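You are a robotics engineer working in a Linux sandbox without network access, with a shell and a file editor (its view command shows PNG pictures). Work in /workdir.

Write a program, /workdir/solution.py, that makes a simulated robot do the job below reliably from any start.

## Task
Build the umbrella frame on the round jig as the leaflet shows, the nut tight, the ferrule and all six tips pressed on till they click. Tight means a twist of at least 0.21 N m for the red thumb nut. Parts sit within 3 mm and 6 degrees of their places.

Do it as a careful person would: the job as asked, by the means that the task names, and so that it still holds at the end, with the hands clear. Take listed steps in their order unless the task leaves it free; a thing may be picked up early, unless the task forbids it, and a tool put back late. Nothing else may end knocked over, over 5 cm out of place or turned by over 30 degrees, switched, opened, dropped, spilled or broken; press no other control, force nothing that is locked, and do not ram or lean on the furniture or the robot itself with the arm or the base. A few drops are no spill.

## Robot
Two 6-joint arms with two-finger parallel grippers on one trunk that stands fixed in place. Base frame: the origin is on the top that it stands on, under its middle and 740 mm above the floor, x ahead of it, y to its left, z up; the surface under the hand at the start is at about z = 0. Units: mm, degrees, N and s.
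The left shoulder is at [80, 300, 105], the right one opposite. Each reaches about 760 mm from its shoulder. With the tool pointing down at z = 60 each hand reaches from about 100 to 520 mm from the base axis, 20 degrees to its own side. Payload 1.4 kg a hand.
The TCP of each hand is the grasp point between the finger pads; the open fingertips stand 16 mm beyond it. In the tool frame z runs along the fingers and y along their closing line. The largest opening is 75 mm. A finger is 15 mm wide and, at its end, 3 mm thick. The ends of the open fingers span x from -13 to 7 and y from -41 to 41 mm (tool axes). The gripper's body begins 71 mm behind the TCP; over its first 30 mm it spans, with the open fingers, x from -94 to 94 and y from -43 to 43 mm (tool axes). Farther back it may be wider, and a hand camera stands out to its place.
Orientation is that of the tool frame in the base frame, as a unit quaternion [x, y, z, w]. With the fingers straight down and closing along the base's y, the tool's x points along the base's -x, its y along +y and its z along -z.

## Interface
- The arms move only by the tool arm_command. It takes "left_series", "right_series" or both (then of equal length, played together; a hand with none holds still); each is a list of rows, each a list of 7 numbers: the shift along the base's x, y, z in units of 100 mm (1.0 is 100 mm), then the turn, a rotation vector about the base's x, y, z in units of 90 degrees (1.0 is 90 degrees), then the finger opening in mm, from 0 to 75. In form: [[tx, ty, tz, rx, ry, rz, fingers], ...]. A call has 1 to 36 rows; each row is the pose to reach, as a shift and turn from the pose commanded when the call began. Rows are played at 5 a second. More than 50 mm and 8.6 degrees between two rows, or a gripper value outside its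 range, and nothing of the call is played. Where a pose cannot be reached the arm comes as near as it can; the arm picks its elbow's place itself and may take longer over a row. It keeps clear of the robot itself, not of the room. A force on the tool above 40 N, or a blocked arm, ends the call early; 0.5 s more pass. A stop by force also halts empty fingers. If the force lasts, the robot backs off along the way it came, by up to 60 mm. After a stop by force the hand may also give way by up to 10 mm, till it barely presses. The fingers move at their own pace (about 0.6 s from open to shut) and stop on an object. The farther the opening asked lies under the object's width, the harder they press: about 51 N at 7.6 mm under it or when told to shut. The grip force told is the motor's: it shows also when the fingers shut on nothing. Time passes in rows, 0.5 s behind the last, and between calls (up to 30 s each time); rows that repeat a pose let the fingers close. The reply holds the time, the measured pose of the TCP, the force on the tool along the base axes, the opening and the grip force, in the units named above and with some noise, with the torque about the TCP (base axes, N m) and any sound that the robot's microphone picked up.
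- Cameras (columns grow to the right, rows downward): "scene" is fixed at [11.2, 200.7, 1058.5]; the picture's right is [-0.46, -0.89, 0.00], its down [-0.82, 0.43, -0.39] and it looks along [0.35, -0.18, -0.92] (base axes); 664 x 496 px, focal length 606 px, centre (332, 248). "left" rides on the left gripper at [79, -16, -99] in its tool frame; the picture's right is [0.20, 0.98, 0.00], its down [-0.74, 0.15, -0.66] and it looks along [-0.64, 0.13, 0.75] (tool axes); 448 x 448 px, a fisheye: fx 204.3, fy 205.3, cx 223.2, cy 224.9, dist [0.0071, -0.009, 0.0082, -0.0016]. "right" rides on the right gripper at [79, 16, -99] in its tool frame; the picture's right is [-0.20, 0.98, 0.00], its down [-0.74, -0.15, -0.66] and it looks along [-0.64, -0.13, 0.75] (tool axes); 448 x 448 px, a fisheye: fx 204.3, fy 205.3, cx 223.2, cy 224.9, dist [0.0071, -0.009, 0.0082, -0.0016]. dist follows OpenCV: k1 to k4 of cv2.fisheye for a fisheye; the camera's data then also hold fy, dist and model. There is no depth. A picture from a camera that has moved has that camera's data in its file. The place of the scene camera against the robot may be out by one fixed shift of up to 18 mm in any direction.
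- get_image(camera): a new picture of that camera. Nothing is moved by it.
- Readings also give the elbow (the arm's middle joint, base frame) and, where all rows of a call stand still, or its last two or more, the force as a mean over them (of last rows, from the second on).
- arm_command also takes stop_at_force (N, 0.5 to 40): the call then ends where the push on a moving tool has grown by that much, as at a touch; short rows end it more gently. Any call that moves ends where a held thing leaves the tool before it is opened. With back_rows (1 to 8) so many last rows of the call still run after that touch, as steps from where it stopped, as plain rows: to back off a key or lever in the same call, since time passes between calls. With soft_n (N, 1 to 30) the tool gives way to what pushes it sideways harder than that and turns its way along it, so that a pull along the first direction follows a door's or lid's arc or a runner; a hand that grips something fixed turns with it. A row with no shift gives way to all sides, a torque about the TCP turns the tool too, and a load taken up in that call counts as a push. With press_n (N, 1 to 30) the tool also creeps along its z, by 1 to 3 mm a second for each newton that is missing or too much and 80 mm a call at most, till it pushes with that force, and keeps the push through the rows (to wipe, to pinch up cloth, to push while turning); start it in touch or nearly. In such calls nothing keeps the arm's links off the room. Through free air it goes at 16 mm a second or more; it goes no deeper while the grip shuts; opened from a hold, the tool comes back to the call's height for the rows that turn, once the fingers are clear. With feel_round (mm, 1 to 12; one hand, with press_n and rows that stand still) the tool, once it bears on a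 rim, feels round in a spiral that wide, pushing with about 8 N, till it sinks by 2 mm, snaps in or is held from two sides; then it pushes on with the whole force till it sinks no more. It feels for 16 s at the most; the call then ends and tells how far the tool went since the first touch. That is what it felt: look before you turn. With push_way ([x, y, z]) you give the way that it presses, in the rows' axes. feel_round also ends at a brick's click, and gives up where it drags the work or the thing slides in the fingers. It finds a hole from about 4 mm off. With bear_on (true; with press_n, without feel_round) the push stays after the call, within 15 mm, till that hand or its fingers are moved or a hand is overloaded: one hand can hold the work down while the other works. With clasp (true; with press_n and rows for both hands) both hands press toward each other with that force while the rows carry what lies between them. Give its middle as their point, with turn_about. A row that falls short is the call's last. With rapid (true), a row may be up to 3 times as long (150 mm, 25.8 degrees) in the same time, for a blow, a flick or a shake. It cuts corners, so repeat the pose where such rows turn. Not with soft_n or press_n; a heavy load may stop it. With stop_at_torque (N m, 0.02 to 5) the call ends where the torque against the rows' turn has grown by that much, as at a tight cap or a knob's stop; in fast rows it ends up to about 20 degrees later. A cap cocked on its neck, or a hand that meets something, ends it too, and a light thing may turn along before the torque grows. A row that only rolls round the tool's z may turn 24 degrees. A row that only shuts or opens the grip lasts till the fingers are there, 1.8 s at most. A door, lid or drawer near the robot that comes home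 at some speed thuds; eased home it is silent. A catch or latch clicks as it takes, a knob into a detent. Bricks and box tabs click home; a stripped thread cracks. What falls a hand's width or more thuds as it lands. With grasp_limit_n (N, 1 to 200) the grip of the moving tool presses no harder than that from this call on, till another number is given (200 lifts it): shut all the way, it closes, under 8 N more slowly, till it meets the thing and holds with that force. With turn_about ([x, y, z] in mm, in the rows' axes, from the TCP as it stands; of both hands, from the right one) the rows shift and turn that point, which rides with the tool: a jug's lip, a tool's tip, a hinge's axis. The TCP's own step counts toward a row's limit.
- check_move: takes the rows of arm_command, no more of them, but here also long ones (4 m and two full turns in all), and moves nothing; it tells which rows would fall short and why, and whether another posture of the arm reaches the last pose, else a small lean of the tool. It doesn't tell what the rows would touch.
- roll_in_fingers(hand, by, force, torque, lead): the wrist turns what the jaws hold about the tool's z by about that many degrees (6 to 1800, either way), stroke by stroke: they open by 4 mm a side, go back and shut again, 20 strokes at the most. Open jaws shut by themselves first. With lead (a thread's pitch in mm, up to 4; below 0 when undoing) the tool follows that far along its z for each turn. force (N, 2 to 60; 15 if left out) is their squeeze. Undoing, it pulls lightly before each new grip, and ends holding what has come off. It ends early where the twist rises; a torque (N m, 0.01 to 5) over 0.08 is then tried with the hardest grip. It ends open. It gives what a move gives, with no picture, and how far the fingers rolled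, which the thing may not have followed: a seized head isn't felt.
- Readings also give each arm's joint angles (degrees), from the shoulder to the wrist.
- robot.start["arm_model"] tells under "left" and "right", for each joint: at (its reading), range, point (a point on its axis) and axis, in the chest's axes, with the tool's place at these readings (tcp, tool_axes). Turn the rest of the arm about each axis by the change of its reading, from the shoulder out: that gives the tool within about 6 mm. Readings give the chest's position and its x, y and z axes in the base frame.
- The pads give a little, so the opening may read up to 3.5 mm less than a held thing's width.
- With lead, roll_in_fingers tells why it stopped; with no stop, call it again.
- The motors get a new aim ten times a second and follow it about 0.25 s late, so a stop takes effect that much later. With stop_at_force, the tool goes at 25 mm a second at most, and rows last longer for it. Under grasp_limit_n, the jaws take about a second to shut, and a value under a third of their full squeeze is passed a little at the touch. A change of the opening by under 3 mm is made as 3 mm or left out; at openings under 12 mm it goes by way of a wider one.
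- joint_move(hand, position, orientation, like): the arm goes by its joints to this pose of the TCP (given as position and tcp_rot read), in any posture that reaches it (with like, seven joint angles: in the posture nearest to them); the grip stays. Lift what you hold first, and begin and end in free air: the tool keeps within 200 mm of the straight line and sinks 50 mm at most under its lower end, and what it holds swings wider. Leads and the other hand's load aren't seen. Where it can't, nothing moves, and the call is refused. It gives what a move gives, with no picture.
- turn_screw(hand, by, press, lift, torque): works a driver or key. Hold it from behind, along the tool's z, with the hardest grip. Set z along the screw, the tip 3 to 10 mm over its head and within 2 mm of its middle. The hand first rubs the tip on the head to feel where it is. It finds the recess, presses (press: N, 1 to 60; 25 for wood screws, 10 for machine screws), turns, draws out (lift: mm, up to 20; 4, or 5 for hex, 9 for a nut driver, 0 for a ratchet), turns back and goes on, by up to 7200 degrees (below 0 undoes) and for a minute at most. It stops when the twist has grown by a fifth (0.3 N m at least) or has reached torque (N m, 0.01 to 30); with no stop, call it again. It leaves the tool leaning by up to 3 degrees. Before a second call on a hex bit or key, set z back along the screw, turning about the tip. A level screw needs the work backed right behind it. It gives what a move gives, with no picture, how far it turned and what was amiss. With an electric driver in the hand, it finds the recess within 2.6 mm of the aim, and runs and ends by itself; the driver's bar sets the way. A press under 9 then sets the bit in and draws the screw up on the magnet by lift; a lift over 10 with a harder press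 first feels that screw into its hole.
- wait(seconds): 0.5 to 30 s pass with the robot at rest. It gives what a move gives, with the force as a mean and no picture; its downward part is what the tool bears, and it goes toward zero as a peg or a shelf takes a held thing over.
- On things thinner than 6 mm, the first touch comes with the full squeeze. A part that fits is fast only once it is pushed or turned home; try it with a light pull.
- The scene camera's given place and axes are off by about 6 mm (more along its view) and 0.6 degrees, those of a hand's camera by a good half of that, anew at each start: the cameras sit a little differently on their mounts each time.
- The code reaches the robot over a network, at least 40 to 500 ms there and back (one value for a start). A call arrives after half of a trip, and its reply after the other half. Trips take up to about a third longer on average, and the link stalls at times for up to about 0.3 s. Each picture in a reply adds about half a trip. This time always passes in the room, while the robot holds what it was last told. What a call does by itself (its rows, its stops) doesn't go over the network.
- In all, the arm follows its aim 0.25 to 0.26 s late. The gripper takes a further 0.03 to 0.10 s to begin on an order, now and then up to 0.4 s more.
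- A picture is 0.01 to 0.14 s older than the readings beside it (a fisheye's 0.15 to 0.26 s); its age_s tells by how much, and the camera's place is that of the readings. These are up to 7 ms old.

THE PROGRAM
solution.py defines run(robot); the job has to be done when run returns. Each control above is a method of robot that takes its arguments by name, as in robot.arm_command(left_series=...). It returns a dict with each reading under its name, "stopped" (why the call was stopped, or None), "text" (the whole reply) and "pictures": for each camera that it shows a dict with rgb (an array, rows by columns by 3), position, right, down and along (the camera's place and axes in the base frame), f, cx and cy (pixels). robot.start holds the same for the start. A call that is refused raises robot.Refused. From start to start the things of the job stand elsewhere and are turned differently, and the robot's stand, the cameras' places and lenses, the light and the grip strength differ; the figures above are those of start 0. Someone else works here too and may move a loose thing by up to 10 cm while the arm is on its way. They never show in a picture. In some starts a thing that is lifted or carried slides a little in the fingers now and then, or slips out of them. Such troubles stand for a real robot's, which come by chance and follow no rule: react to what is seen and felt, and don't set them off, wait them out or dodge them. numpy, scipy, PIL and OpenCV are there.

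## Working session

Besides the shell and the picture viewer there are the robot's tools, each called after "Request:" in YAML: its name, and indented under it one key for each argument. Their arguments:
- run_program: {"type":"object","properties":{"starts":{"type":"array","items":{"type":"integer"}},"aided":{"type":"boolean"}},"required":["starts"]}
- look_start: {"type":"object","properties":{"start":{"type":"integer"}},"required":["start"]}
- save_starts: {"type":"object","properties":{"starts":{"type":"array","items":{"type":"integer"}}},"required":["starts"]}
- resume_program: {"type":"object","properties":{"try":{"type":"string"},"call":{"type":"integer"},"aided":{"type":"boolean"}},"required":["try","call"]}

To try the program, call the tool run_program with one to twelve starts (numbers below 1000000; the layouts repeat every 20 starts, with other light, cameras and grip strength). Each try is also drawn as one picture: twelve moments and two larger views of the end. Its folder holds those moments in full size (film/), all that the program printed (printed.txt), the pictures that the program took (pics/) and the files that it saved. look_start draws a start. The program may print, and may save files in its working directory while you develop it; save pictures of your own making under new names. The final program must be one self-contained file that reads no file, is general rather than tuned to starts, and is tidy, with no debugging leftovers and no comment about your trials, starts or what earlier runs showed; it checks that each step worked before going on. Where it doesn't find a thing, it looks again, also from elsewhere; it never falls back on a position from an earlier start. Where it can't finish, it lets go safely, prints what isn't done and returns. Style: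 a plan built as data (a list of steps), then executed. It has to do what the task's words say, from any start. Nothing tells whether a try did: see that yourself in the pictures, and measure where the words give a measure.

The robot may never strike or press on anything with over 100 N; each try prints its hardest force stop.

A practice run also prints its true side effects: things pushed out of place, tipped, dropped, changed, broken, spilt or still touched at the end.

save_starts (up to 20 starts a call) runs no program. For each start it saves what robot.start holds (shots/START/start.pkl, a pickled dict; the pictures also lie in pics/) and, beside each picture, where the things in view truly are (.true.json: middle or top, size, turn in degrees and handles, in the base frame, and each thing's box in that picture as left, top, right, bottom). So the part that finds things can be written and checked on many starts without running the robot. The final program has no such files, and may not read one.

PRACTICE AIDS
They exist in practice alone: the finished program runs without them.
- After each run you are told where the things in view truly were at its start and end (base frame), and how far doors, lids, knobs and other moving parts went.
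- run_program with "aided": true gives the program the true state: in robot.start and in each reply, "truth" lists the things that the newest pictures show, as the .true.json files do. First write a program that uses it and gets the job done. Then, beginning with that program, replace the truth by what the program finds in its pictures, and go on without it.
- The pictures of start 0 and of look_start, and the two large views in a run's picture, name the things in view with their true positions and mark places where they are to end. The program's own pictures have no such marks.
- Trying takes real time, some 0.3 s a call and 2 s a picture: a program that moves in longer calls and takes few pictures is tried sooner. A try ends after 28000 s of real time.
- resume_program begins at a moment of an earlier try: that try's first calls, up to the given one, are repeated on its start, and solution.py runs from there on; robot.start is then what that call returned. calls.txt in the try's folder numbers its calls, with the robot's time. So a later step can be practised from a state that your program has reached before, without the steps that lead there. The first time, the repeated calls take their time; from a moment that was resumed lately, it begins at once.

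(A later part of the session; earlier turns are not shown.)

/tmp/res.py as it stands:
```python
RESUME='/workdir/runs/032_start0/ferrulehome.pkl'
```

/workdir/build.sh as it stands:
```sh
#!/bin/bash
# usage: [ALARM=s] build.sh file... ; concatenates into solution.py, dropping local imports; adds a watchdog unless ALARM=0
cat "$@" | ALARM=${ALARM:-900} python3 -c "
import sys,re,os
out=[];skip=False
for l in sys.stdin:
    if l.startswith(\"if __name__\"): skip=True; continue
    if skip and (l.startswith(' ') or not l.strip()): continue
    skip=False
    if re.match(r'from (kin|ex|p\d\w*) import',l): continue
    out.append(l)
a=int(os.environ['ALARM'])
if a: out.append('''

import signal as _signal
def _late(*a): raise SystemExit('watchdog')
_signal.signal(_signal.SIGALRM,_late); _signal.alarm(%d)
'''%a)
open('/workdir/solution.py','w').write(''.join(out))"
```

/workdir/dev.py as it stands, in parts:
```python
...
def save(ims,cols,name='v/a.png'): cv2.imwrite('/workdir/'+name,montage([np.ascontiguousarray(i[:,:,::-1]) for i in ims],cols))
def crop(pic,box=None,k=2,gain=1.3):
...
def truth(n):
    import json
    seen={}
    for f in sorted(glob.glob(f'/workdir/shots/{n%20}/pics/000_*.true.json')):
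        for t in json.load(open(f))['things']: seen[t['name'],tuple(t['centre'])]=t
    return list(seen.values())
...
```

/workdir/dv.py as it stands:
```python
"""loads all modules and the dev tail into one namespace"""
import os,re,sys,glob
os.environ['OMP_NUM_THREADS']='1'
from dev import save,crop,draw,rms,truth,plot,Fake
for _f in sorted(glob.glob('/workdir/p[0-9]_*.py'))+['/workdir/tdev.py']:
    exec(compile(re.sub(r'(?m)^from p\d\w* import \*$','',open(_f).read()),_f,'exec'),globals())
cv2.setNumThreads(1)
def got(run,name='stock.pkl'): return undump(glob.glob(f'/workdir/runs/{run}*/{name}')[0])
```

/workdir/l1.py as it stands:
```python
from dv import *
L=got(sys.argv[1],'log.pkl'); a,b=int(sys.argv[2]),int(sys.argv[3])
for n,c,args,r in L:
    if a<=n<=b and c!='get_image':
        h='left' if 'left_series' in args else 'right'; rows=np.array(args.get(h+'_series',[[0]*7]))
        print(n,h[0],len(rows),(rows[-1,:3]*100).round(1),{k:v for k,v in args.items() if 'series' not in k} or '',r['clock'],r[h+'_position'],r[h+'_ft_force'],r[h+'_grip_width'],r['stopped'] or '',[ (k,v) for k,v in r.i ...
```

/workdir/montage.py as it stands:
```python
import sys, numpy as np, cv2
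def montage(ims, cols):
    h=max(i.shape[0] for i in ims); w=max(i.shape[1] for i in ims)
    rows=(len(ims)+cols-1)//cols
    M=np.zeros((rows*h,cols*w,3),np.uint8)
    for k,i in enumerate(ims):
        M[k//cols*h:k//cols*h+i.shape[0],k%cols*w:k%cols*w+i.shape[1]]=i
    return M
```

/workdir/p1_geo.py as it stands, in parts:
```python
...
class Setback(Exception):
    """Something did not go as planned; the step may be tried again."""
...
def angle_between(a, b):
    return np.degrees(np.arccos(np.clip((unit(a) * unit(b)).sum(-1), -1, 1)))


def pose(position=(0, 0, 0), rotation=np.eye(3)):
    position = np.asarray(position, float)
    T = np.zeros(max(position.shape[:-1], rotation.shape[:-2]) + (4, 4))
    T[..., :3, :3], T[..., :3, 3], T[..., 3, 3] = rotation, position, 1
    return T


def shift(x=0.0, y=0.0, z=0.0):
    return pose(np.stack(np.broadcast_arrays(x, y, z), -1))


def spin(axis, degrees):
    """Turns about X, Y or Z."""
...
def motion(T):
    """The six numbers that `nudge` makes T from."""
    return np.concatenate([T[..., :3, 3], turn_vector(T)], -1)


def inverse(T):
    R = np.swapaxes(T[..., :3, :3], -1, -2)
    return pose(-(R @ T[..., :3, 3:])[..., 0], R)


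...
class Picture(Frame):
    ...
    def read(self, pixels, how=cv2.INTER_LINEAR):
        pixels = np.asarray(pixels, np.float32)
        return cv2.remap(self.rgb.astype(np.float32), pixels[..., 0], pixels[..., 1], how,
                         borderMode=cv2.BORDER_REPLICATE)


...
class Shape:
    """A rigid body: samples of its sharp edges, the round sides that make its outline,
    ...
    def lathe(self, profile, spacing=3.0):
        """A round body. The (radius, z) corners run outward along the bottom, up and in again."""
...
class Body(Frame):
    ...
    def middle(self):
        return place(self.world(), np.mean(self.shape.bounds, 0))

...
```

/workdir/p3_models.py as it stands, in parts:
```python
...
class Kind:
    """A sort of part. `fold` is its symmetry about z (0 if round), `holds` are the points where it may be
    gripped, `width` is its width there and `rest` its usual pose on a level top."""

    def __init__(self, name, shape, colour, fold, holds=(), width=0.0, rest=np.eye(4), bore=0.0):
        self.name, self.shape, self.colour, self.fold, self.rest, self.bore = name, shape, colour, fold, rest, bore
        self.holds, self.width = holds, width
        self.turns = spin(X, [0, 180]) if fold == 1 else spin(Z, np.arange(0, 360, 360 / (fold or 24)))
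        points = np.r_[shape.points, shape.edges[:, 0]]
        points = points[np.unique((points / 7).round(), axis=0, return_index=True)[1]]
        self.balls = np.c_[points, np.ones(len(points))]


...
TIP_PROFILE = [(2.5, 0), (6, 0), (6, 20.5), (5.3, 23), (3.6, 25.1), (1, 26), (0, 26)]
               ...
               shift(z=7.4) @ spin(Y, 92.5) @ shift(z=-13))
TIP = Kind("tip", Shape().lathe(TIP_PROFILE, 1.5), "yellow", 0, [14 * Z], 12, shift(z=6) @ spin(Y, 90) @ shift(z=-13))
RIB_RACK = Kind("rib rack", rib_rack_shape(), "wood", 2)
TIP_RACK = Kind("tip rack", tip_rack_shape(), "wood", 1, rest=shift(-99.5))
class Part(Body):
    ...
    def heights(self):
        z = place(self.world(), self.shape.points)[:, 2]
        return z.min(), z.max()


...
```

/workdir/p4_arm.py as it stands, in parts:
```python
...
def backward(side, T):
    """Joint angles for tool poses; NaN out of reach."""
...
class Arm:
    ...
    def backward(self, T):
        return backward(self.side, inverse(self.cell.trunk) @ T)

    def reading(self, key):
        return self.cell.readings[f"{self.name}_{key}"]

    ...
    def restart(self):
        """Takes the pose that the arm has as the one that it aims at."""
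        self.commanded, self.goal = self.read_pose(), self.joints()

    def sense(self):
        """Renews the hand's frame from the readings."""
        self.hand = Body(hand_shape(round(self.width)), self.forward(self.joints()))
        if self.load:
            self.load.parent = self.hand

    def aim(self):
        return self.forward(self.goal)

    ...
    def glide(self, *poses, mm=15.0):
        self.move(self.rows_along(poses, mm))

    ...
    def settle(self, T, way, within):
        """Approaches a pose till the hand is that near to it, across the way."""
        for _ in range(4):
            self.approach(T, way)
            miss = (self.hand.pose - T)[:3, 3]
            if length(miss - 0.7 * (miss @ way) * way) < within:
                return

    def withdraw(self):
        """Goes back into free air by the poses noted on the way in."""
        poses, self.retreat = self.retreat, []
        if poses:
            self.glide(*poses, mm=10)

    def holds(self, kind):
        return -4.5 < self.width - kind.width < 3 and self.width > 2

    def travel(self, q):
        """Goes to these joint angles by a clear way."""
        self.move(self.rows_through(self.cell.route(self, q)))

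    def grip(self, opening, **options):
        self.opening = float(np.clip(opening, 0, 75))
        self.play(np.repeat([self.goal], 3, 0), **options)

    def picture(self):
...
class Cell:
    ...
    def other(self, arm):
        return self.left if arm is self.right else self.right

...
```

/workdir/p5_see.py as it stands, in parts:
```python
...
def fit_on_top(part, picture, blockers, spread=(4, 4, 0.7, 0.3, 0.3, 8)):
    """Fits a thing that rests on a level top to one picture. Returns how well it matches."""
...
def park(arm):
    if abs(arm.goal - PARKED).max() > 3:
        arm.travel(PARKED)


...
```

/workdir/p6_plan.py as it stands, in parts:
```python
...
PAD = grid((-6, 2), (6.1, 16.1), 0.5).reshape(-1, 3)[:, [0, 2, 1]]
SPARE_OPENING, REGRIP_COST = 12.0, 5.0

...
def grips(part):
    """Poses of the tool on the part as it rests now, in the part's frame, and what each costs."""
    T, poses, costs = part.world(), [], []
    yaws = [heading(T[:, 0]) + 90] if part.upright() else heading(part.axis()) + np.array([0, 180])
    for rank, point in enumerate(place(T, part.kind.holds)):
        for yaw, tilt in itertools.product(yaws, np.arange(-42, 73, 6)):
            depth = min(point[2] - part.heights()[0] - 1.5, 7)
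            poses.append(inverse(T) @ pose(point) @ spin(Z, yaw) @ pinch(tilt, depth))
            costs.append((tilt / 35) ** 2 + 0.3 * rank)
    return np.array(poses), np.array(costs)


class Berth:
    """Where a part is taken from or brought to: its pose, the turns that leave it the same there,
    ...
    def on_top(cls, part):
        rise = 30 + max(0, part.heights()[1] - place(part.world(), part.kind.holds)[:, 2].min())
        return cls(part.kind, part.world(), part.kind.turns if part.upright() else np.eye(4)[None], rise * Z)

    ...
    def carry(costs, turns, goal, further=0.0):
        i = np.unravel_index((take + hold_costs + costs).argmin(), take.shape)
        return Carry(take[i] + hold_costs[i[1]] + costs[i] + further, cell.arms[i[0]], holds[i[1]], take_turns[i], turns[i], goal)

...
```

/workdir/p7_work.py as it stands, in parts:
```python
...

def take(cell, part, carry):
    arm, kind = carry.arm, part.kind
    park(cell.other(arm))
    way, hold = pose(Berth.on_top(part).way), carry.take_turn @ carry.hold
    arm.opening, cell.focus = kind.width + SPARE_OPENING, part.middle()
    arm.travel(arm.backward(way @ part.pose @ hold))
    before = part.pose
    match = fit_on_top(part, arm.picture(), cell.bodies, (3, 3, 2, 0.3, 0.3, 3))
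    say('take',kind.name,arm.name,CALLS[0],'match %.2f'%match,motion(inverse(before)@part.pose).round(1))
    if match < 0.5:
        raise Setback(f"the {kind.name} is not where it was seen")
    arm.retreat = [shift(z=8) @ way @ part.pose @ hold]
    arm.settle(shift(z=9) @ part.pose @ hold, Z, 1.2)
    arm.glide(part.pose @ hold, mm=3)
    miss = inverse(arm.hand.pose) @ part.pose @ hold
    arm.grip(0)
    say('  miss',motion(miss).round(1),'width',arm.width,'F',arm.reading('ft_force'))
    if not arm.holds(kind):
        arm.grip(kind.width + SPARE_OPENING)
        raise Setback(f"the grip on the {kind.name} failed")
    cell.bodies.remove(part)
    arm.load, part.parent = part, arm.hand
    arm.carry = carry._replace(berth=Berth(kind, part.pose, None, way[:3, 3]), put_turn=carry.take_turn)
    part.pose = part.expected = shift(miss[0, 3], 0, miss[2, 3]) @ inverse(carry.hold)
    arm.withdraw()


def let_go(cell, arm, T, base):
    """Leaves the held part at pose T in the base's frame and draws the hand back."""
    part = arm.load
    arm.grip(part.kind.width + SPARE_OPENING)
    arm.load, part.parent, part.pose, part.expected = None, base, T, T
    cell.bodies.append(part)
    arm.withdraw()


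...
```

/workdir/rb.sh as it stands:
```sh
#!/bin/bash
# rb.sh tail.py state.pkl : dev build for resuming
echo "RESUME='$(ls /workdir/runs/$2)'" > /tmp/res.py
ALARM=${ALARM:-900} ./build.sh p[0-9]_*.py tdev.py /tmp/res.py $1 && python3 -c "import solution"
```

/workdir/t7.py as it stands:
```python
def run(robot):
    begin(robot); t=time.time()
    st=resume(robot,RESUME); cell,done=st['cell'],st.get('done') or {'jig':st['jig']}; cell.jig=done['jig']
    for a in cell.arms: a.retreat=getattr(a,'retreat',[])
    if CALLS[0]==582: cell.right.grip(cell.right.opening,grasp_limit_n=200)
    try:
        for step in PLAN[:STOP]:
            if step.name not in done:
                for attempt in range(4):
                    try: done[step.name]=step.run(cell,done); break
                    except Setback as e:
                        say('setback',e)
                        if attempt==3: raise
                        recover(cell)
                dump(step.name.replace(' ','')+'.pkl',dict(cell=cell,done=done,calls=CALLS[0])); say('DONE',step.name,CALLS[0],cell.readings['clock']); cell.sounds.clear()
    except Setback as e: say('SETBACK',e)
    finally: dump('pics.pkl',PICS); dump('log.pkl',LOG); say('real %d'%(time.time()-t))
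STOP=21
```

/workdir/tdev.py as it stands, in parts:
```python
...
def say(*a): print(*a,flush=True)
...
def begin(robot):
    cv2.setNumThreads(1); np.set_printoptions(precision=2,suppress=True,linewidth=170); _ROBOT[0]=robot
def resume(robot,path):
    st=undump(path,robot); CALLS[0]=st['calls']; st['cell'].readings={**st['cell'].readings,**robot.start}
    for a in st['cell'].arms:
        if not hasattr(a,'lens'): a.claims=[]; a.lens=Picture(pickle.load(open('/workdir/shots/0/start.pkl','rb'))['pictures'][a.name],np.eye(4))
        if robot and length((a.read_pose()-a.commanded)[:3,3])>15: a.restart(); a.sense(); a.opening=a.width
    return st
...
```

Request:
resume_program:
  try: "032_start0"
  call: 631

```text
start 0: the program ran to its end; ended at 1581 s after 42 calls; force stops 0; side effects: rs board is still touched; picture: runs/033_start0/film.png
truly, at the start (base frame, mm): umbrella shaft middle [473.0, 346.0, 81.0], turned -92.0 degrees; black runner middle [571.0, 433.0, 16.0], turned -175.0 degrees; cream spacer middle [139.0, 198.0, 10.0], turned 159.0 degrees; white crown middle [288.0, 211.0, 8.0], turned -165.0 degrees; black rib middle [367.0, -299.0, 20.0], turned 109.0 degrees; black rib middle [404.0, -290.0, 20.0], turned 109.0 degrees; black rib middle [441.0, -280.0, 20.0], turned 109.0 degrees; black rib middle [475.0, -262.0, 20.0], turned 109.0 degrees; black rib middle [512.0, -253.0, 20.0], turned 109.0 degrees; black rib middle [549.0, -244.0, 20.0], turned 109.0 degrees; black cover middle [184.0, 13.0, 4.0], turned -19.0 degrees; blue washer middle [481.0, -116.0, 4.0], turned -67.0 degrees; yellow tip middle [473.0, 301.0, 16.0], turned -92.0 degrees; yellow tip middle [471.0, 268.0, 16.0], turned -92.0 degrees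; yellow tip middle [470.0, 235.0, 16.0], turned -92.0 degrees; yellow tip middle [469.0, 202.0, 16.0], turned -92.0 degrees
truly, at the end (base frame, mm): umbrella shaft middle [360.0, -50.0, 85.0], turned -151.0 degrees; black runner middle [360.0, -50.0, 62.0], turned 104.0 degrees; cream spacer middle [360.0, -50.0, 88.0], turned 96.0 degrees; white crown middle [360.0, -50.0, 106.0], turned 146.0 degrees; black rib middle [291.0, -5.0, 109.0], turned 155.0 degrees; black rib middle [287.0, -87.0, 109.0], turned -145.0 degrees; black rib middle [433.0, -13.0, 109.0], turned 22.0 degrees; black rib middle [356.0, -132.0, 109.0], turned -92.0 degrees; black rib middle [364.0, 32.0, 109.0], turned 88.0 degrees; black rib middle [429.0, -94.0, 109.0], turned -38.0 degrees; black cover middle [359.0, -50.0, 118.0], turned -24.0 degrees; blue washer middle [361.0, -50.0, 126.0], turned 81.0 degrees; yellow tip middle [472.0, 303.0, 16.0], turned -92.0 degrees; yellow tip middle [471.0, 270.0, 16.0], turned -91.0 degrees; yellow tip middle [470.0, 237.0, 16.0], turned -91.0 degrees; yellow tip middle [469.0, 204.0, 16.0], turned -92.0 degrees
take tip left 634 match 0.91 [ 1.7  0.3  0.  -1.6 -0.  -0. ]
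  miss [-0.9  1.   2.2  0.1 -0.2 -0. ] width 15.7 F [3.5, -0.8, 4.1]
setback the grip on the tip failed
take tip left 647 match 0.95 [ 1.2  0.7  1.  -0.4  0.  -0. ]
  miss [ 0.2 -0.2  3.  -0.   0.2  0.1] width 15.7 F [-1.5, 0.6, 3.6]
setback the grip on the tip failed
take tip left 658 match 0.74 [ 1.4  1.5  0.8 -3.3  0.  -0. ]
  miss [ 1.8  0.1  1.5  0.1  0.3 -0.1] width 15.7 F [-0.3, -0.3, 0.7]
setback the grip on the tip failed
take tip left 669 match 0.65 [ 0.6  0.7  0.7 -0.   0.   0. ]
  miss [1.4 0.3 2.  0.  0.1 0. ] width 15.7 F [-0.3, -0.8, 0.6]
setback the grip on the tip failed
SETBACK the grip on the tip failed
real 45
```

```bash
cd /workdir; cat dev.py | head -60; rm -f v/a.png; python3 - <<'E'
from dv import *
P={p.call:p for p in got('033','pics.pkl')}
print(list(P))
ims=[]
for c in list(P)[:6]:
    ims.append(cv2.resize(P[c].rgb,None,fx=1.4,fy=1.4,interpolation=cv2.INTER_CUBIC))
save(ims,3)
E
```

```text
from p4_arm import *
import pickle,glob,time
from montage import montage
np.set_printoptions(precision=2,suppress=True,linewidth=170)
def save(ims,cols,name='v/a.png'): cv2.imwrite('/workdir/'+name,montage([np.ascontiguousarray(i[:,:,::-1]) for i in ims],cols))
def crop(pic,box=None,k=2,gain=1.3):
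    if box is None: box=(0,0,pic.rgb.shape[1],330)
    x0,y0,x1,y1=box
    M=np.array([[k,0,-x0*k],[0,k,-y0*k]],float)
    im=cv2.warpAffine(pic.rgb,M,(int(round((x1-x0)*k)),int(round((y1-y0)*k))),flags=cv2.INTER_CUBIC)
    im=np.ascontiguousarray((255*(im/255.)**(1/gain)).astype(np.uint8))
    def dots(uv,col=(255,0,0),r=1):
        for u,v in np.atleast_2d(uv):
            if abs(u)<5000 and abs(v)<5000: cv2.circle(im,(int(round((u-x0)*k*16)),int(round((v-y0)*k*16))),int(r*16),col,-1,cv2.LINE_AA,4)
    return im,dots
def draw(sights,box=None,k=2,gain=1.3,r=1,text=None,on=None):
    pic=sights[0].picture
    for s in sights: s.search({},2); s.misses(np.zeros(len(s.points)),.8)
    if box=='auto':
        u=np.concatenate([s.pixels for s in (on or sights)]+[np.zeros((0,2))])
        if not len(u): u=np.array([[0,0],[448,448.]])
        c=(u.max(0)+u.min(0))/2; h=(u.max(0)-u.min(0)).max()/2+8
        box=(*(c-h),*(c+h)); k=k/(2*h)
    im,dots=crop(pic,box,k,gain)
    for s in sights:
        if r: dots(s.pixels[s.trust>0.12],(0,255,255),r); dots(s.pixels[s.trust<=0.12],(255,0,0),r)
    if text: cv2.putText(im,str(text),(3,18),0,.6,(255,255,0),2)
    return im
def rms(s): return np.sqrt(np.average(s.miss**2,weights=s.trust+1e-9)) if len(s.miss) else 0
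def load(run,name='log.pkl'): return pickle.load(open(f'/workdir/runs/{run}/{name}','rb'))
class Fake:
    class Refused(Exception): pass
    def __init__(s,n): s.start=pickle.load(open(f'/workdir/shots/{n}/start.pkl','rb'))
def survey_data(run,name='survey.pkl'):
    d=load(run,name); n=int(run.split('start')[1])%20
    c=Cell(Fake(n)); c.trunk=d['trunk']; c.n=n; c.d=d
    for a in c.arms: a.errors,a.mount,a.seen_mount=d['errors'][a.name]
    for p in d['pics']:
        pic=Picture(p,p['mount'],Body(hand_shape(75),p['tool'])); pic.arm=getattr(c,p['arm']); pic.joints=p['q']; pic.tints=None; a=pic.arm; o=c.other(a); qo=p.get('other',np.array([-15,-15,85,80,90,0.])); pic.robot=[pic.parent,Body(hand_shape(75),o.forward(qo)),c.stand]+[Body(sh,x.links(q)[k]) for x,q in ((a,p['q']),(o,qo)) for k,sh in LIMBS.items()]; c.pictures.append(pic)
    return c,Body(jig_shape(),d['jig'])
def truth(n):
    import json
    seen={}
    for f in sorted(glob.glob(f'/workdir/shots/{n%20}/pics/000_*.true.json')):
        for t in json.load(open(f))['things']: seen[t['name'],tuple(t['centre'])]=t
    return list(seen.values())
def plot(series,xr,yr,size=(280,220),title='',lines=False):
    im=np.full((size[1],size[0],3),255,np.uint8)
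    f=lambda x,y:(int((x-xr[0])/(xr[1]-xr[0])*size[0]),int((yr[1]-y)/(yr[1]-yr[0])*size[1]))
    cv2.line(im,f(xr[0],0),f(xr[1],0),(170,170,170)); cv2.line(im,f(0,yr[0]),f(0,yr[1]),(170,170,170)); cv2.rectangle(im,(0,0),(size[0]-1,size[1]-1),(0,0,0))
    for (x,y),col in zip(series,[(0,0,255),(0,170,0),(255,0,0),(0,0,0),(200,0,200),(200,150,0)]):
        P=[f(a,b) for a,b in zip(x,y)]
        for p in P: cv2.circle(im,p,2,col,-1)
        if lines: cv2.polylines(im,[np.array(P)],False,col)
    cv2.putText(im,title,(3,12),0,.4,(0,0,0)); return im
def bundle(make,P,pics,T,spread,blockers=(),reaches=(7,5,3,2,2,1.5),cam=(.6,.15),fixed=(),weight=1):
    """fit params P (dict name->value), body pose T and picture poses."""
    names=[k for k in P if k not in fixed]; P=dict(P); body=Body(make(**P),T.copy()); cams=[p.copy(p.pose,p.parent) for p in pics]; xs=np.zeros(len(names)+6+6*len(cams))
    pri=np.r_[np.full(len(names),2.),spread,np.tile(pose_spread(*cam),len(cams))].clip(1e-3)**-2
    for reach in reaches:
[634, 643, 645, 647, 654, 656, 658, 665, 667, 669]
```

View /workdir/v/a.png

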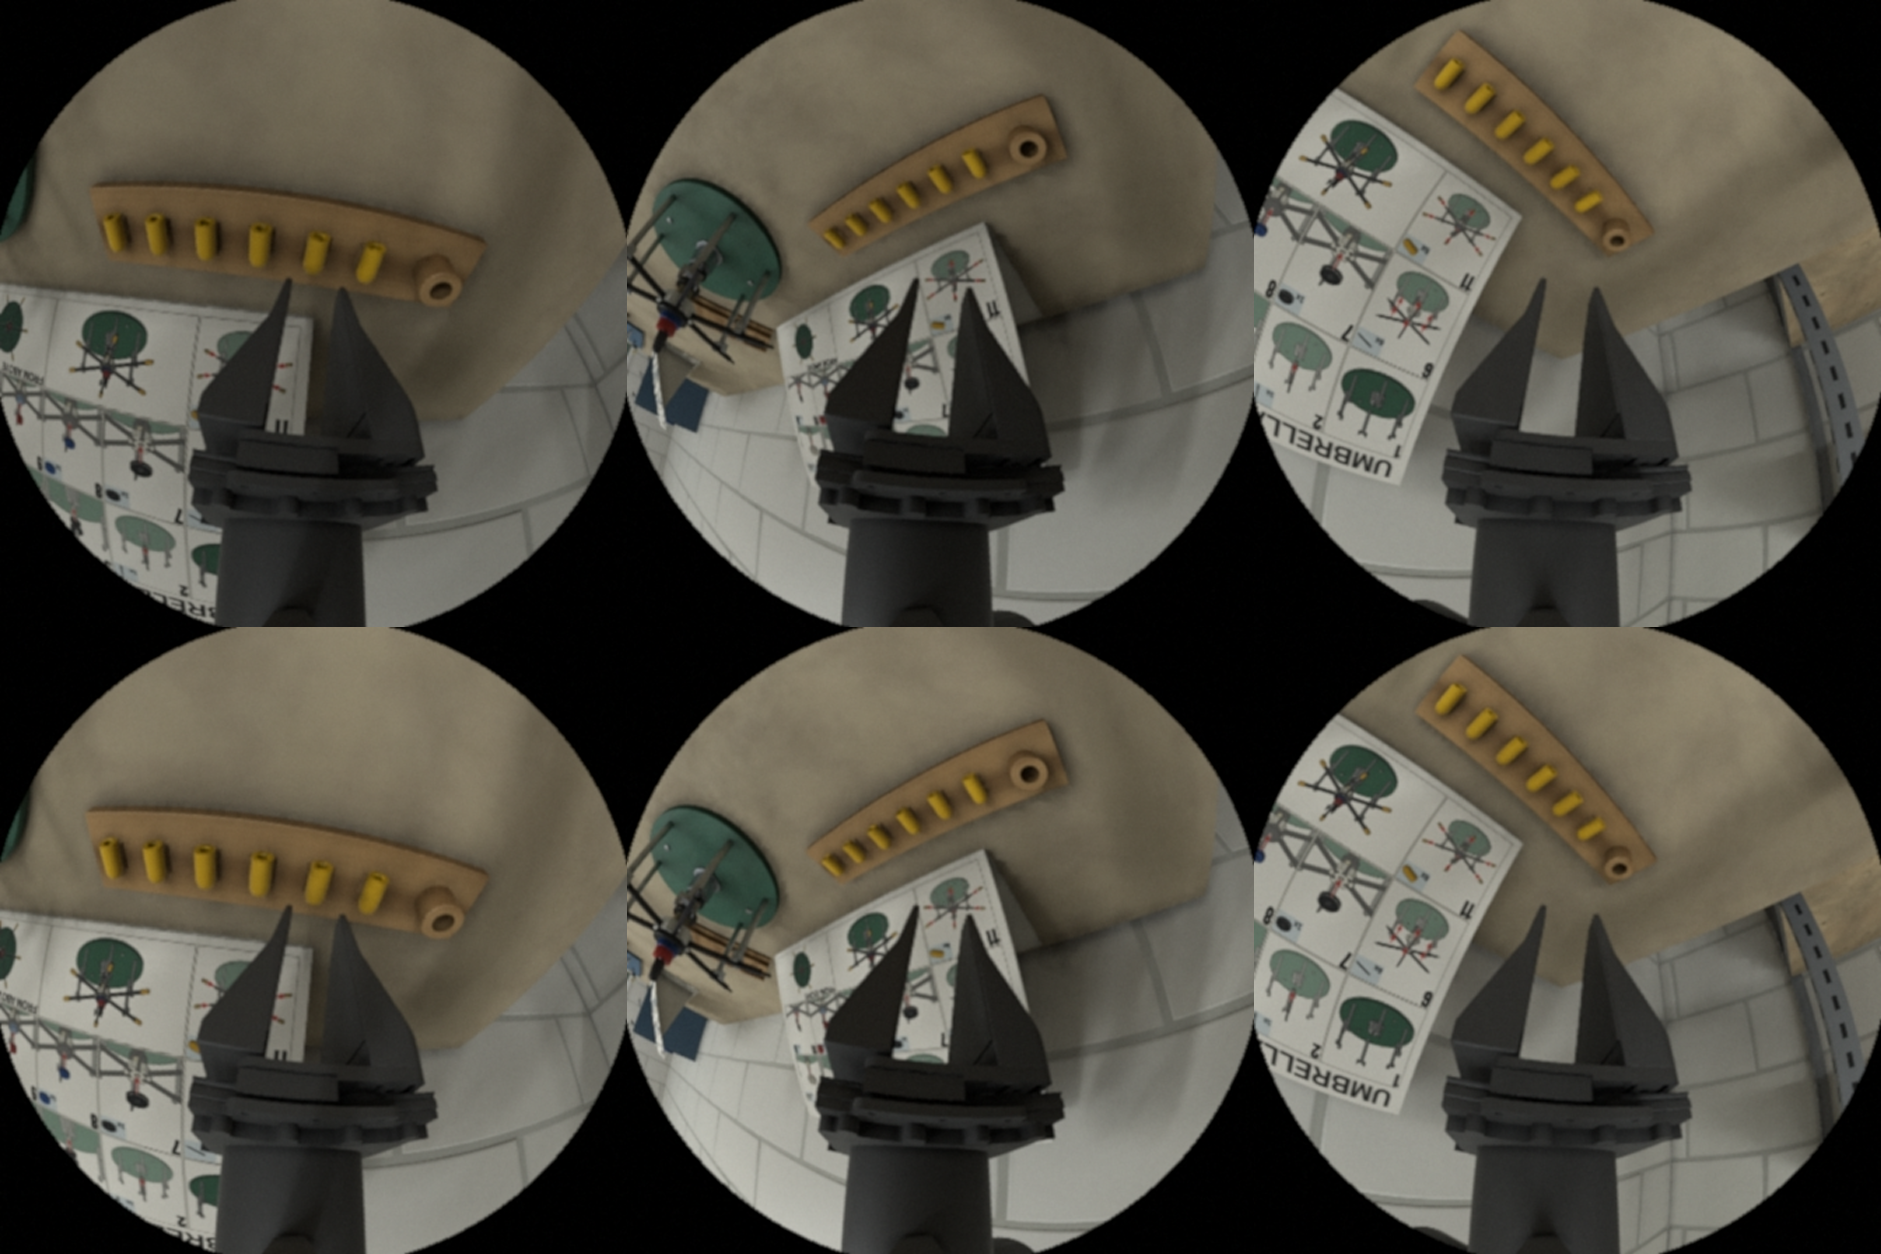

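```bash
cd /workdir; rm -f v/a.png; python3 - <<'E'
from dv import *
P={p.call:p for p in got('033','pics.pkl')}
ims=[]
for c in (634,647,658):
    im,d=crop(P[c],(150,140,330,230),7,1.5); 
    lab=im.astype(np.float32); m=lab.mean((0,1)); im=np.clip((lab-m)*2.2+128,0,255).astype(np.uint8)
    ims.append(im)
save(ims[:2],1)
E
```

```text
(no output)
```

View /workdir/v/a.png

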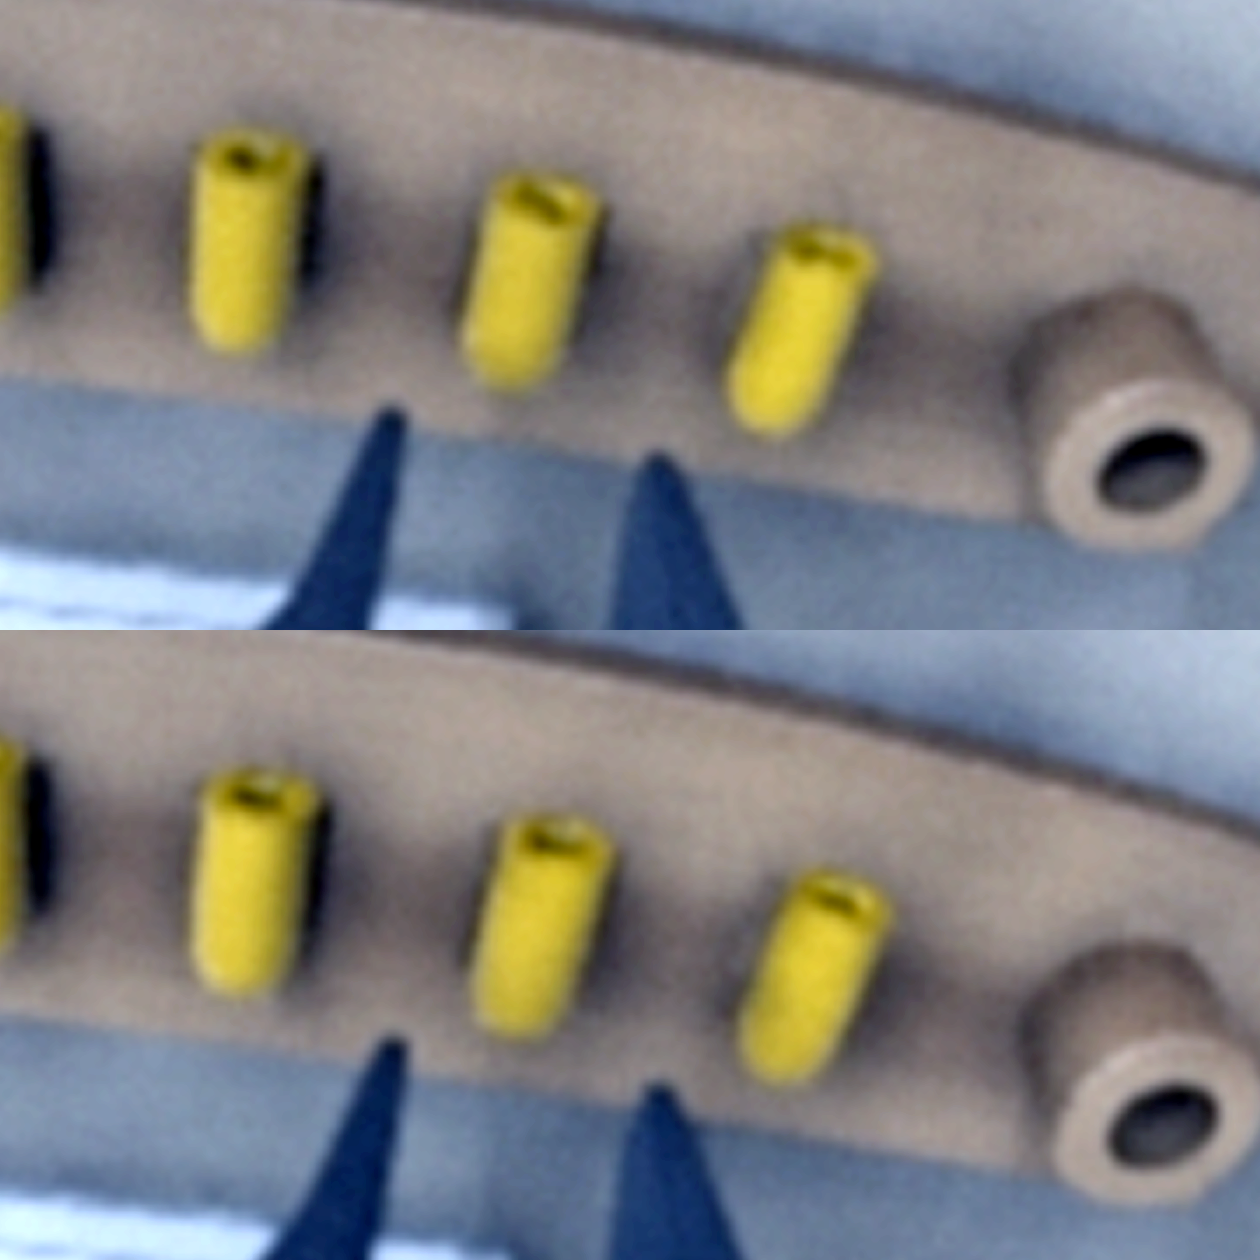

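```bash
cd /workdir; python3 l1.py 033 632 673 | cut -c1-150 | grep -v " r " | awk '{print}' | sed "s/\[(\"left joints.*//; s/\[(\"right joints.*//" | head -50; python3 - <<'E'
from dv import *
cell=got('032','ferrulehome.pkl')['cell']
for b in cell.bodies:
    if isinstance(b,Part) and b.kind in (TIP,TIP_RACK): print(b.kind.name,b.middle(),b.heights())
for t in truth(0):
    if 'tip' in t['name'] or 'board' in t['name']: print(t)
E
```

```text
633 l 10 [ 172.6  -95.8 -214.4]  1501.7 [469.3, 266.5, 62.7] [-5.3, 1.2, -2.0] 23.8  
635 l 7 [  0.3   0.5 -28.5]  1504.8 [471.4, 265.8, 37.5] [0.2, -0.2, 0.9] 23.8  
636 l 7 [ 0.   0.4 -4.1]  1507.3 [471.5, 268.2, 31.8] [-5.0, -0.2, -0.9] 23.8  
637 l 8 [-0.1 -2.   1.6]  1509.8 [472.0, 265.2, 34.5] [0.4, -0.5, 0.2] 23.8  
638 l 5 [ -0.5   1.  -10.1]  1511.8 [470.4, 265.2, 26.5] [3.9, -0.5, 3.9] 23.8  
639 l 3 [0. 0. 0.]  1513.6 [470.4, 265.5, 26.5] [3.5, -0.8, 4.1] 15.7  
640 l 3 [0. 0. 0.]  1516.2 [470.4, 265.9, 26.6] [-0.4, 0.6, 0.7] 23.7  
641 l 6 [-0.3  0.2 43.9]  1518.3 [469.1, 265.9, 60.6] [0.1, -0.5, -0.3] 23.7  
642 l 7 [ -7.4  14.9 101.2]  1520.8 [462.7, 281.4, 163.8] [0.2, 0.4, 0.2] 23.7  
644 l 12 [ -6.5 -18.3   0.1]  1524.8 [455.9, 263.0, 165.9] [1.0, -0.1, 0.0] 23.7  
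646 l 7 [  14.     3.3 -109.3]  1529.3 [470.0, 265.4, 58.7] [-1.8, 0.1, -0.4] 23.7  
648 l 7 [  1.3   0.6 -28. ]  1532.4 [471.7, 266.5, 32.5] [0.2, 0.6, 0.4] 23.7  
649 l 5 [ 0.9  0.4 -9.3]  1534.4 [472.6, 267.1, 26.3] [0.5, 0.7, 2.6] 23.7  
650 l 3 [0. 0. 0.]  1536.2 [472.5, 266.7, 26.3] [-1.5, 0.6, 3.6] 15.7  
651 l 3 [0. 0. 0.]  1537.9 [472.8, 267.1, 26.3] [-0.2, 0.0, 2.1] 23.7  
652 l 6 [-0.3  0.2 43.9]  1540.1 [472.1, 266.7, 59.6] [-0.3, -0.1, -0.4] 23.7  
653 l 7 [ -8.4  14.8 100.7]  1542.5 [465.2, 280.6, 160.7] [-6.9, 0.1, -4.7] 23.7  
655 l 12 [ -6.5 -18.3   0.1]  1546.6 [458.6, 263.8, 163.5] [0.4, 1.5, 1.6] 23.7  
657 l 7 [  15.1   35.6 -106. ]  1550.9 [473.1, 299.0, 60.9] [0.7, -0.5, 0.8] 23.7  
659 l 7 [  1.2   2.1 -28.2]  1553.9 [473.5, 301.4, 33.2] [-2.0, 1.4, 0.5] 23.7  
660 l 4 [ 0.2 -0.1 -8.5]  1555.7 [475.4, 301.2, 26.4] [0.4, 0.5, 1.1] 23.7  
661 l 3 [0. 0. 0.]  1557.4 [475.3, 300.8, 26.5] [-0.3, -0.3, 0.7] 15.7  
662 l 3 [0. 0. 0.]  1559.2 [475.3, 300.9, 26.5] [-0.3, 0.1, 0.3] 23.7  
663 l 6 [-0.3  0.1 43.9]  1561.3 [471.8, 301.0, 62.5] [0.1, -0.7, -0.6] 23.7  
664 l 7 [ -9.4  12.6 100.9]  1563.7 [464.1, 313.8, 162.6] [-0.2, -0.5, -0.8] 23.7  
666 l 12 [ -5.  -18.7   0.1]  1567.9 [459.0, 295.4, 164.9] [-3.5, 1.0, -2.6] 23.7  
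668 l 7 [  14.5    6.2 -109. ]  1572.5 [474.2, 299.7, 60.9] [6.4, -1.6, 1.5] 23.7  
670 l 7 [  0.9   0.7 -27.4]  1575.5 [475.0, 302.0, 33.2] [0.5, -0.4, 0.0] 23.7  
671 l 5 [-0.6  0.  -9.1]  1577.5 [475.6, 301.7, 26.2] [1.2, -0.2, 4.3] 23.7  
672 l 3 [0. 0. 0.]  1579.3 [475.6, 301.8, 26.4] [-0.3, -0.8, 0.6] 15.7  
673 l 3 [0. 0. 0.]  1581.0 [475.6, 301.6, 26.4] [0.1, -0.2, 1.7] 23.7  
tip rack [465.45 248.09  14.18] (np.float64(0.10152286023152984), np.float64(28.184927653998642))
tip [464.68 203.31  15.89] (np.float64(10.089714396802446), np.float64(21.6839634754719))
tip [468.45 302.54  15.93] (np.float64(10.12989232371717), np.float64(21.721375118765756))
tip [467.28 269.42  15.88] (np.float64(10.079076286035598), np.float64(21.671878719352623))
tip [465.76 236.35  15.91] (np.float64(10.11068982942312), np.float64(21.70402061897424))
tip [461.16 137.9   15.92] (np.float64(10.12853948795722), np.float64(21.721782080188873))
tip [463.3  170.26  15.91] (np.float64(10.113302241297596), np.float64(21.706047493543423))
{'name': 'yellow tip', 'centre': [473.0, 301.0, 16.0], 'size': [12.0, 12.0, 26.0], 'yaw': -92.0, 'tilt': 90, 'foot_top_z': [8.0, 23.0], 'box': [158, 283, 166, 292]}
{'name': 'yellow tip', 'centre': [471.0, 268.0, 16.0], 'size': [12.0, 12.0, 26.0], 'yaw': -92.0, 'tilt': 90, 'foot_top_z': [8.0, 23.0], 'box': [173, 270, 181, 285]}
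{'name': 'yellow tip', 'centre': [470.0, 235.0, 16.0], 'size': [12.0, 12.0, 26.0], 'yaw': -92.0, 'tilt': 90, 'foot_top_z': [8.0, 23.0], 'box': [190, 263, 200, 278]}
{'name': 'yellow tip', 'centre': [469.0, 202.0, 16.0], 'size': [12.0, 12.0, 26.0], 'yaw': -92.0, 'tilt': 90, 'foot_top_z': [8.0, 23.0], 'box': [207, 256, 218, 271]}
```

```bash
cd /workdir; cat > t9.py <<'E'
def run(robot):
    begin(robot)
    st=resume(robot,RESUME); cell=st['cell']; arm=cell.left; arm.restart(); arm.sense(); arm.opening=24; CALLS[0]=673
    T=arm.aim(); z0=arm.reading('position')[2]; say('tilt',angle_between(T[:3,2],-Z))
    for dz in np.arange(1,9,0.7):
        arm.glide(shift(z=dz)@T,mm=3); arm.grip(0); say('%.1f'%dz,'%.1f'%(arm.reading('position')[2]-z0),arm.width,arm.reading('ft_force')); arm.grip(24)
E
ALARM=300 ./rb.sh t9.py 032_start0/ferrulehome.pkl
```

```text
(no output)
```

Request:
resume_program:
  try: "033_start0"
  call: 673

```text
start 0: the program ran to its end; ended at 1641 s after 36 calls; force stops 0; side effects: none; picture: runs/034_start0/film.png
truly, at the start (base frame, mm): umbrella shaft middle [473.0, 346.0, 81.0], turned -92.0 degrees; black runner middle [571.0, 433.0, 16.0], turned -175.0 degrees; cream spacer middle [139.0, 198.0, 10.0], turned 159.0 degrees; white crown middle [288.0, 211.0, 8.0], turned -165.0 degrees; black rib middle [367.0, -299.0, 20.0], turned 109.0 degrees; black rib middle [404.0, -290.0, 20.0], turned 109.0 degrees; black rib middle [441.0, -280.0, 20.0], turned 109.0 degrees; black rib middle [475.0, -262.0, 20.0], turned 109.0 degrees; black rib middle [512.0, -253.0, 20.0], turned 109.0 degrees; black rib middle [549.0, -244.0, 20.0], turned 109.0 degrees; black cover middle [184.0, 13.0, 4.0], turned -19.0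 degrees; blue washer middle [481.0, -116.0, 4.0], turned -67.0 degrees; yellow tip middle [473.0, 301.0, 16.0], turned -92.0 degrees; yellow tip middle [471.0, 268.0, 16.0], turned -92.0 degrees; yellow tip middle [470.0, 235.0, 16.0], turned -92.0 degrees; yellow tip middle [469.0, 202.0, 16.0], turned -92.0 degrees
truly, at the end (base frame, mm): umbrella shaft middle [360.0, -50.0, 85.0], turned -151.0 degrees; black runner middle [360.0, -50.0, 62.0], turned 104.0 degrees; cream spacer middle [360.0, -50.0, 88.0], turned 96.0 degrees; white crown middle [360.0, -50.0, 106.0], turned 146.0 degrees; black rib middle [291.0, -5.0, 109.0], turned 155.0 degrees; black rib middle [287.0, -87.0, 109.0], turned -145.0 degrees; black rib middle [433.0, -13.0, 109.0], turned 22.0 degrees; black rib middle [356.0, -132.0, 109.0], turned -92.0 degrees; black rib middle [364.0, 32.0, 109.0], turned 88.0 degrees; black rib middle [429.0, -94.0, 109.0], turned -38.0 degrees; black cover middle [359.0, -50.0, 118.0], turned -24.0 degrees; blue washer middle [361.0, -50.0, 126.0], turned 81.0 degrees; yellow tip middle [471.0, 303.0, 16.0], turned -91.0 degrees; yellow tip middle [471.0, 271.0, 16.0], turned -91.0 degrees; yellow tip middle [470.0, 237.0, 16.0], turned -91.0 degrees; yellow tip middle [469.0, 204.0, 16.0], turned -92.0 degrees
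tilt 6.086978183186642
1.0 0.1 15.7 [0.0, 0.2, 1.0]
1.7 0.2 15.7 [0.2, 0.0, 1.7]
2.4 0.3 15.7 [0.1, 0.5, 0.5]
3.1 0.5 15.7 [-1.3, 0.2, -0.9]
3.8 0.2 15.7 [-2.2, -0.3, 0.0]
4.5 0.4 15.7 [-0.7, 0.8, -0.2]
5.2 0.6 15.7 [1.6, -0.1, 0.8]
5.9 0.5 15.7 [1.3, -0.2, 0.9]
6.6 0.6 15.7 [-0.1, 0.5, -0.1]
7.3 1.7 15.4 [-2.8, 0.7, -0.3]
8.0 3.1 10.2 [-1.2, 0.5, -0.2]
8.7 3.2 10.2 [-1.5, -0.1, 0.3]
```

```bash
cd /workdir; python3 - <<'E'
s=open('p3_models.py').read()
s=s.replace('''    gripped, `width` is its width there and `rest` its usual pose on a level top."""

    def __init__(self, name, shape, colour, fold, holds=(), width=0.0, rest=np.eye(4), bore=0.0):
        self.name, self.shape, self.colour, self.fold, self.rest, self.bore = name, shape, colour, fold, rest, bore
        self.holds, self.width = holds, width''','''    gripped, `width` is its width there and `rest` its usual pose on a level top, between rails `rails` high."""

    def __init__(self, name, shape, colour, fold, holds=(), width=0.0, rest=np.eye(4), bore=0.0, rails=0.0):
        self.name, self.shape, self.colour, self.fold, self.rest, self.bore = name, shape, colour, fold, rest, bore
        self.holds, self.width, self.rails = holds, width, rails''')
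s=s.replace('''TIP = Kind("tip", Shape().lathe(TIP_PROFILE, 1.5), "yellow", 0, [14 * Z], 12, shift(z=6) @ spin(Y, 90) @ shift(z=-13))''','''TIP = Kind("tip", Shape().lathe(TIP_PROFILE, 1.5), "yellow", 0, [14 * Z], 12,
           shift(z=6) @ spin(Y, 90) @ shift(z=-13), rails=2.0)''')
open('p3_models.py','w').write(s)
s=open('p6_plan.py').read()
s=s.replace("SPARE_OPENING, REGRIP_COST = 12.0, 5.0","SPARE_OPENING, SPARE_HEIGHT, REGRIP_COST = 12.0, 1.5, 5.0")
s=s.replace("depth = min(point[2] - part.heights()[0] - 1.5, 7)","depth = min(point[2] - part.heights()[0] - part.kind.rails - SPARE_HEIGHT, 7)")
open('p6_plan.py','w').write(s)
s=open('p7_work.py').read()
old=s[s.index("def take(cell"):s.index("def let_go")]
new='''def feel_for_top(arm, T, height):
    """Touches the top that should lie `height` below the fingers at pose T. Returns how much higher it is."""
    for depth in height + np.array([3, 5, 7]):
        arm.glide(shift(z=-depth) @ T, mm=3)
        if (arm.hand.pose - arm.aim())[2, 3] > 1.5:
            break
    return (arm.hand.pose - T)[2, 3] + height


def take(cell, part, carry):
    arm, kind = carry.arm, part.kind
    park(cell.other(arm))
    way, hold = pose(Berth.on_top(part).way), carry.take_turn @ carry.hold
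    arm.opening, cell.focus = kind.width + SPARE_OPENING, part.middle()
    arm.travel(arm.backward(way @ part.pose @ hold))
    before = part.pose
    match = fit_on_top(part, arm.picture(), cell.bodies, (3, 3, min(part.radius / 15, 2), 0.3, 0.3, 3))
    say('take',kind.name,arm.name,CALLS[0],'match %.2f'%match,motion(inverse(before)@part.pose).round(1))
    if match < 0.5:
        raise Setback(f"the {kind.name} is not where it was seen")
    arm.retreat = [shift(z=8) @ way @ part.pose @ hold]
    arm.settle(shift(z=9) @ part.pose @ hold, Z, 1.2)
    if kind.rails:
        dz=feel_for_top(arm, part.pose @ hold, kind.rails + SPARE_HEIGHT); say('  top %.1f'%dz,arm.reading('ft_force'))
        part.pose = shift(z=dz) @ part.pose
    for lift in (0, 1, 2) if kind.rails else [0]:
        if kind.rails:
            arm.settle(shift(z=4 + lift) @ part.pose @ hold, Z, 1.0)
        arm.glide(shift(z=lift) @ part.pose @ hold, mm=3)
        miss = inverse(arm.hand.pose) @ part.pose @ hold
        arm.grip(0)
        say('  miss',motion(miss).round(1),'width',arm.width,'F',arm.reading('ft_force'))
        if arm.holds(kind):
            break
        arm.grip(kind.width + SPARE_OPENING)
    else:
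        raise Setback(f"the grip on the {kind.name} failed")
    cell.bodies.remove(part)
    arm.load, part.parent = part, arm.hand
    arm.carry = carry._replace(berth=Berth(kind, part.pose, None, way[:3, 3]), put_turn=carry.take_turn)
    part.pose = part.expected = shift(miss[0, 3], 0, miss[2, 3]) @ inverse(carry.hold)
    arm.withdraw()


'''
s=s.replace(old,new)
s=s.replace("-4.5 < self.width - kind.width < 3","X")
open('p7_work.py','w').write(s)
s=open('p4_arm.py').read()
s=s.replace("-4.5 < self.width - kind.width < 3","-4.5 < self.width - kind.width < 2")
open('p4_arm.py','w').write(s)
E
ALARM=900 ./rb.sh t7.py 032_start0/ferrulehome.pkl
```

```text
(no output)
```

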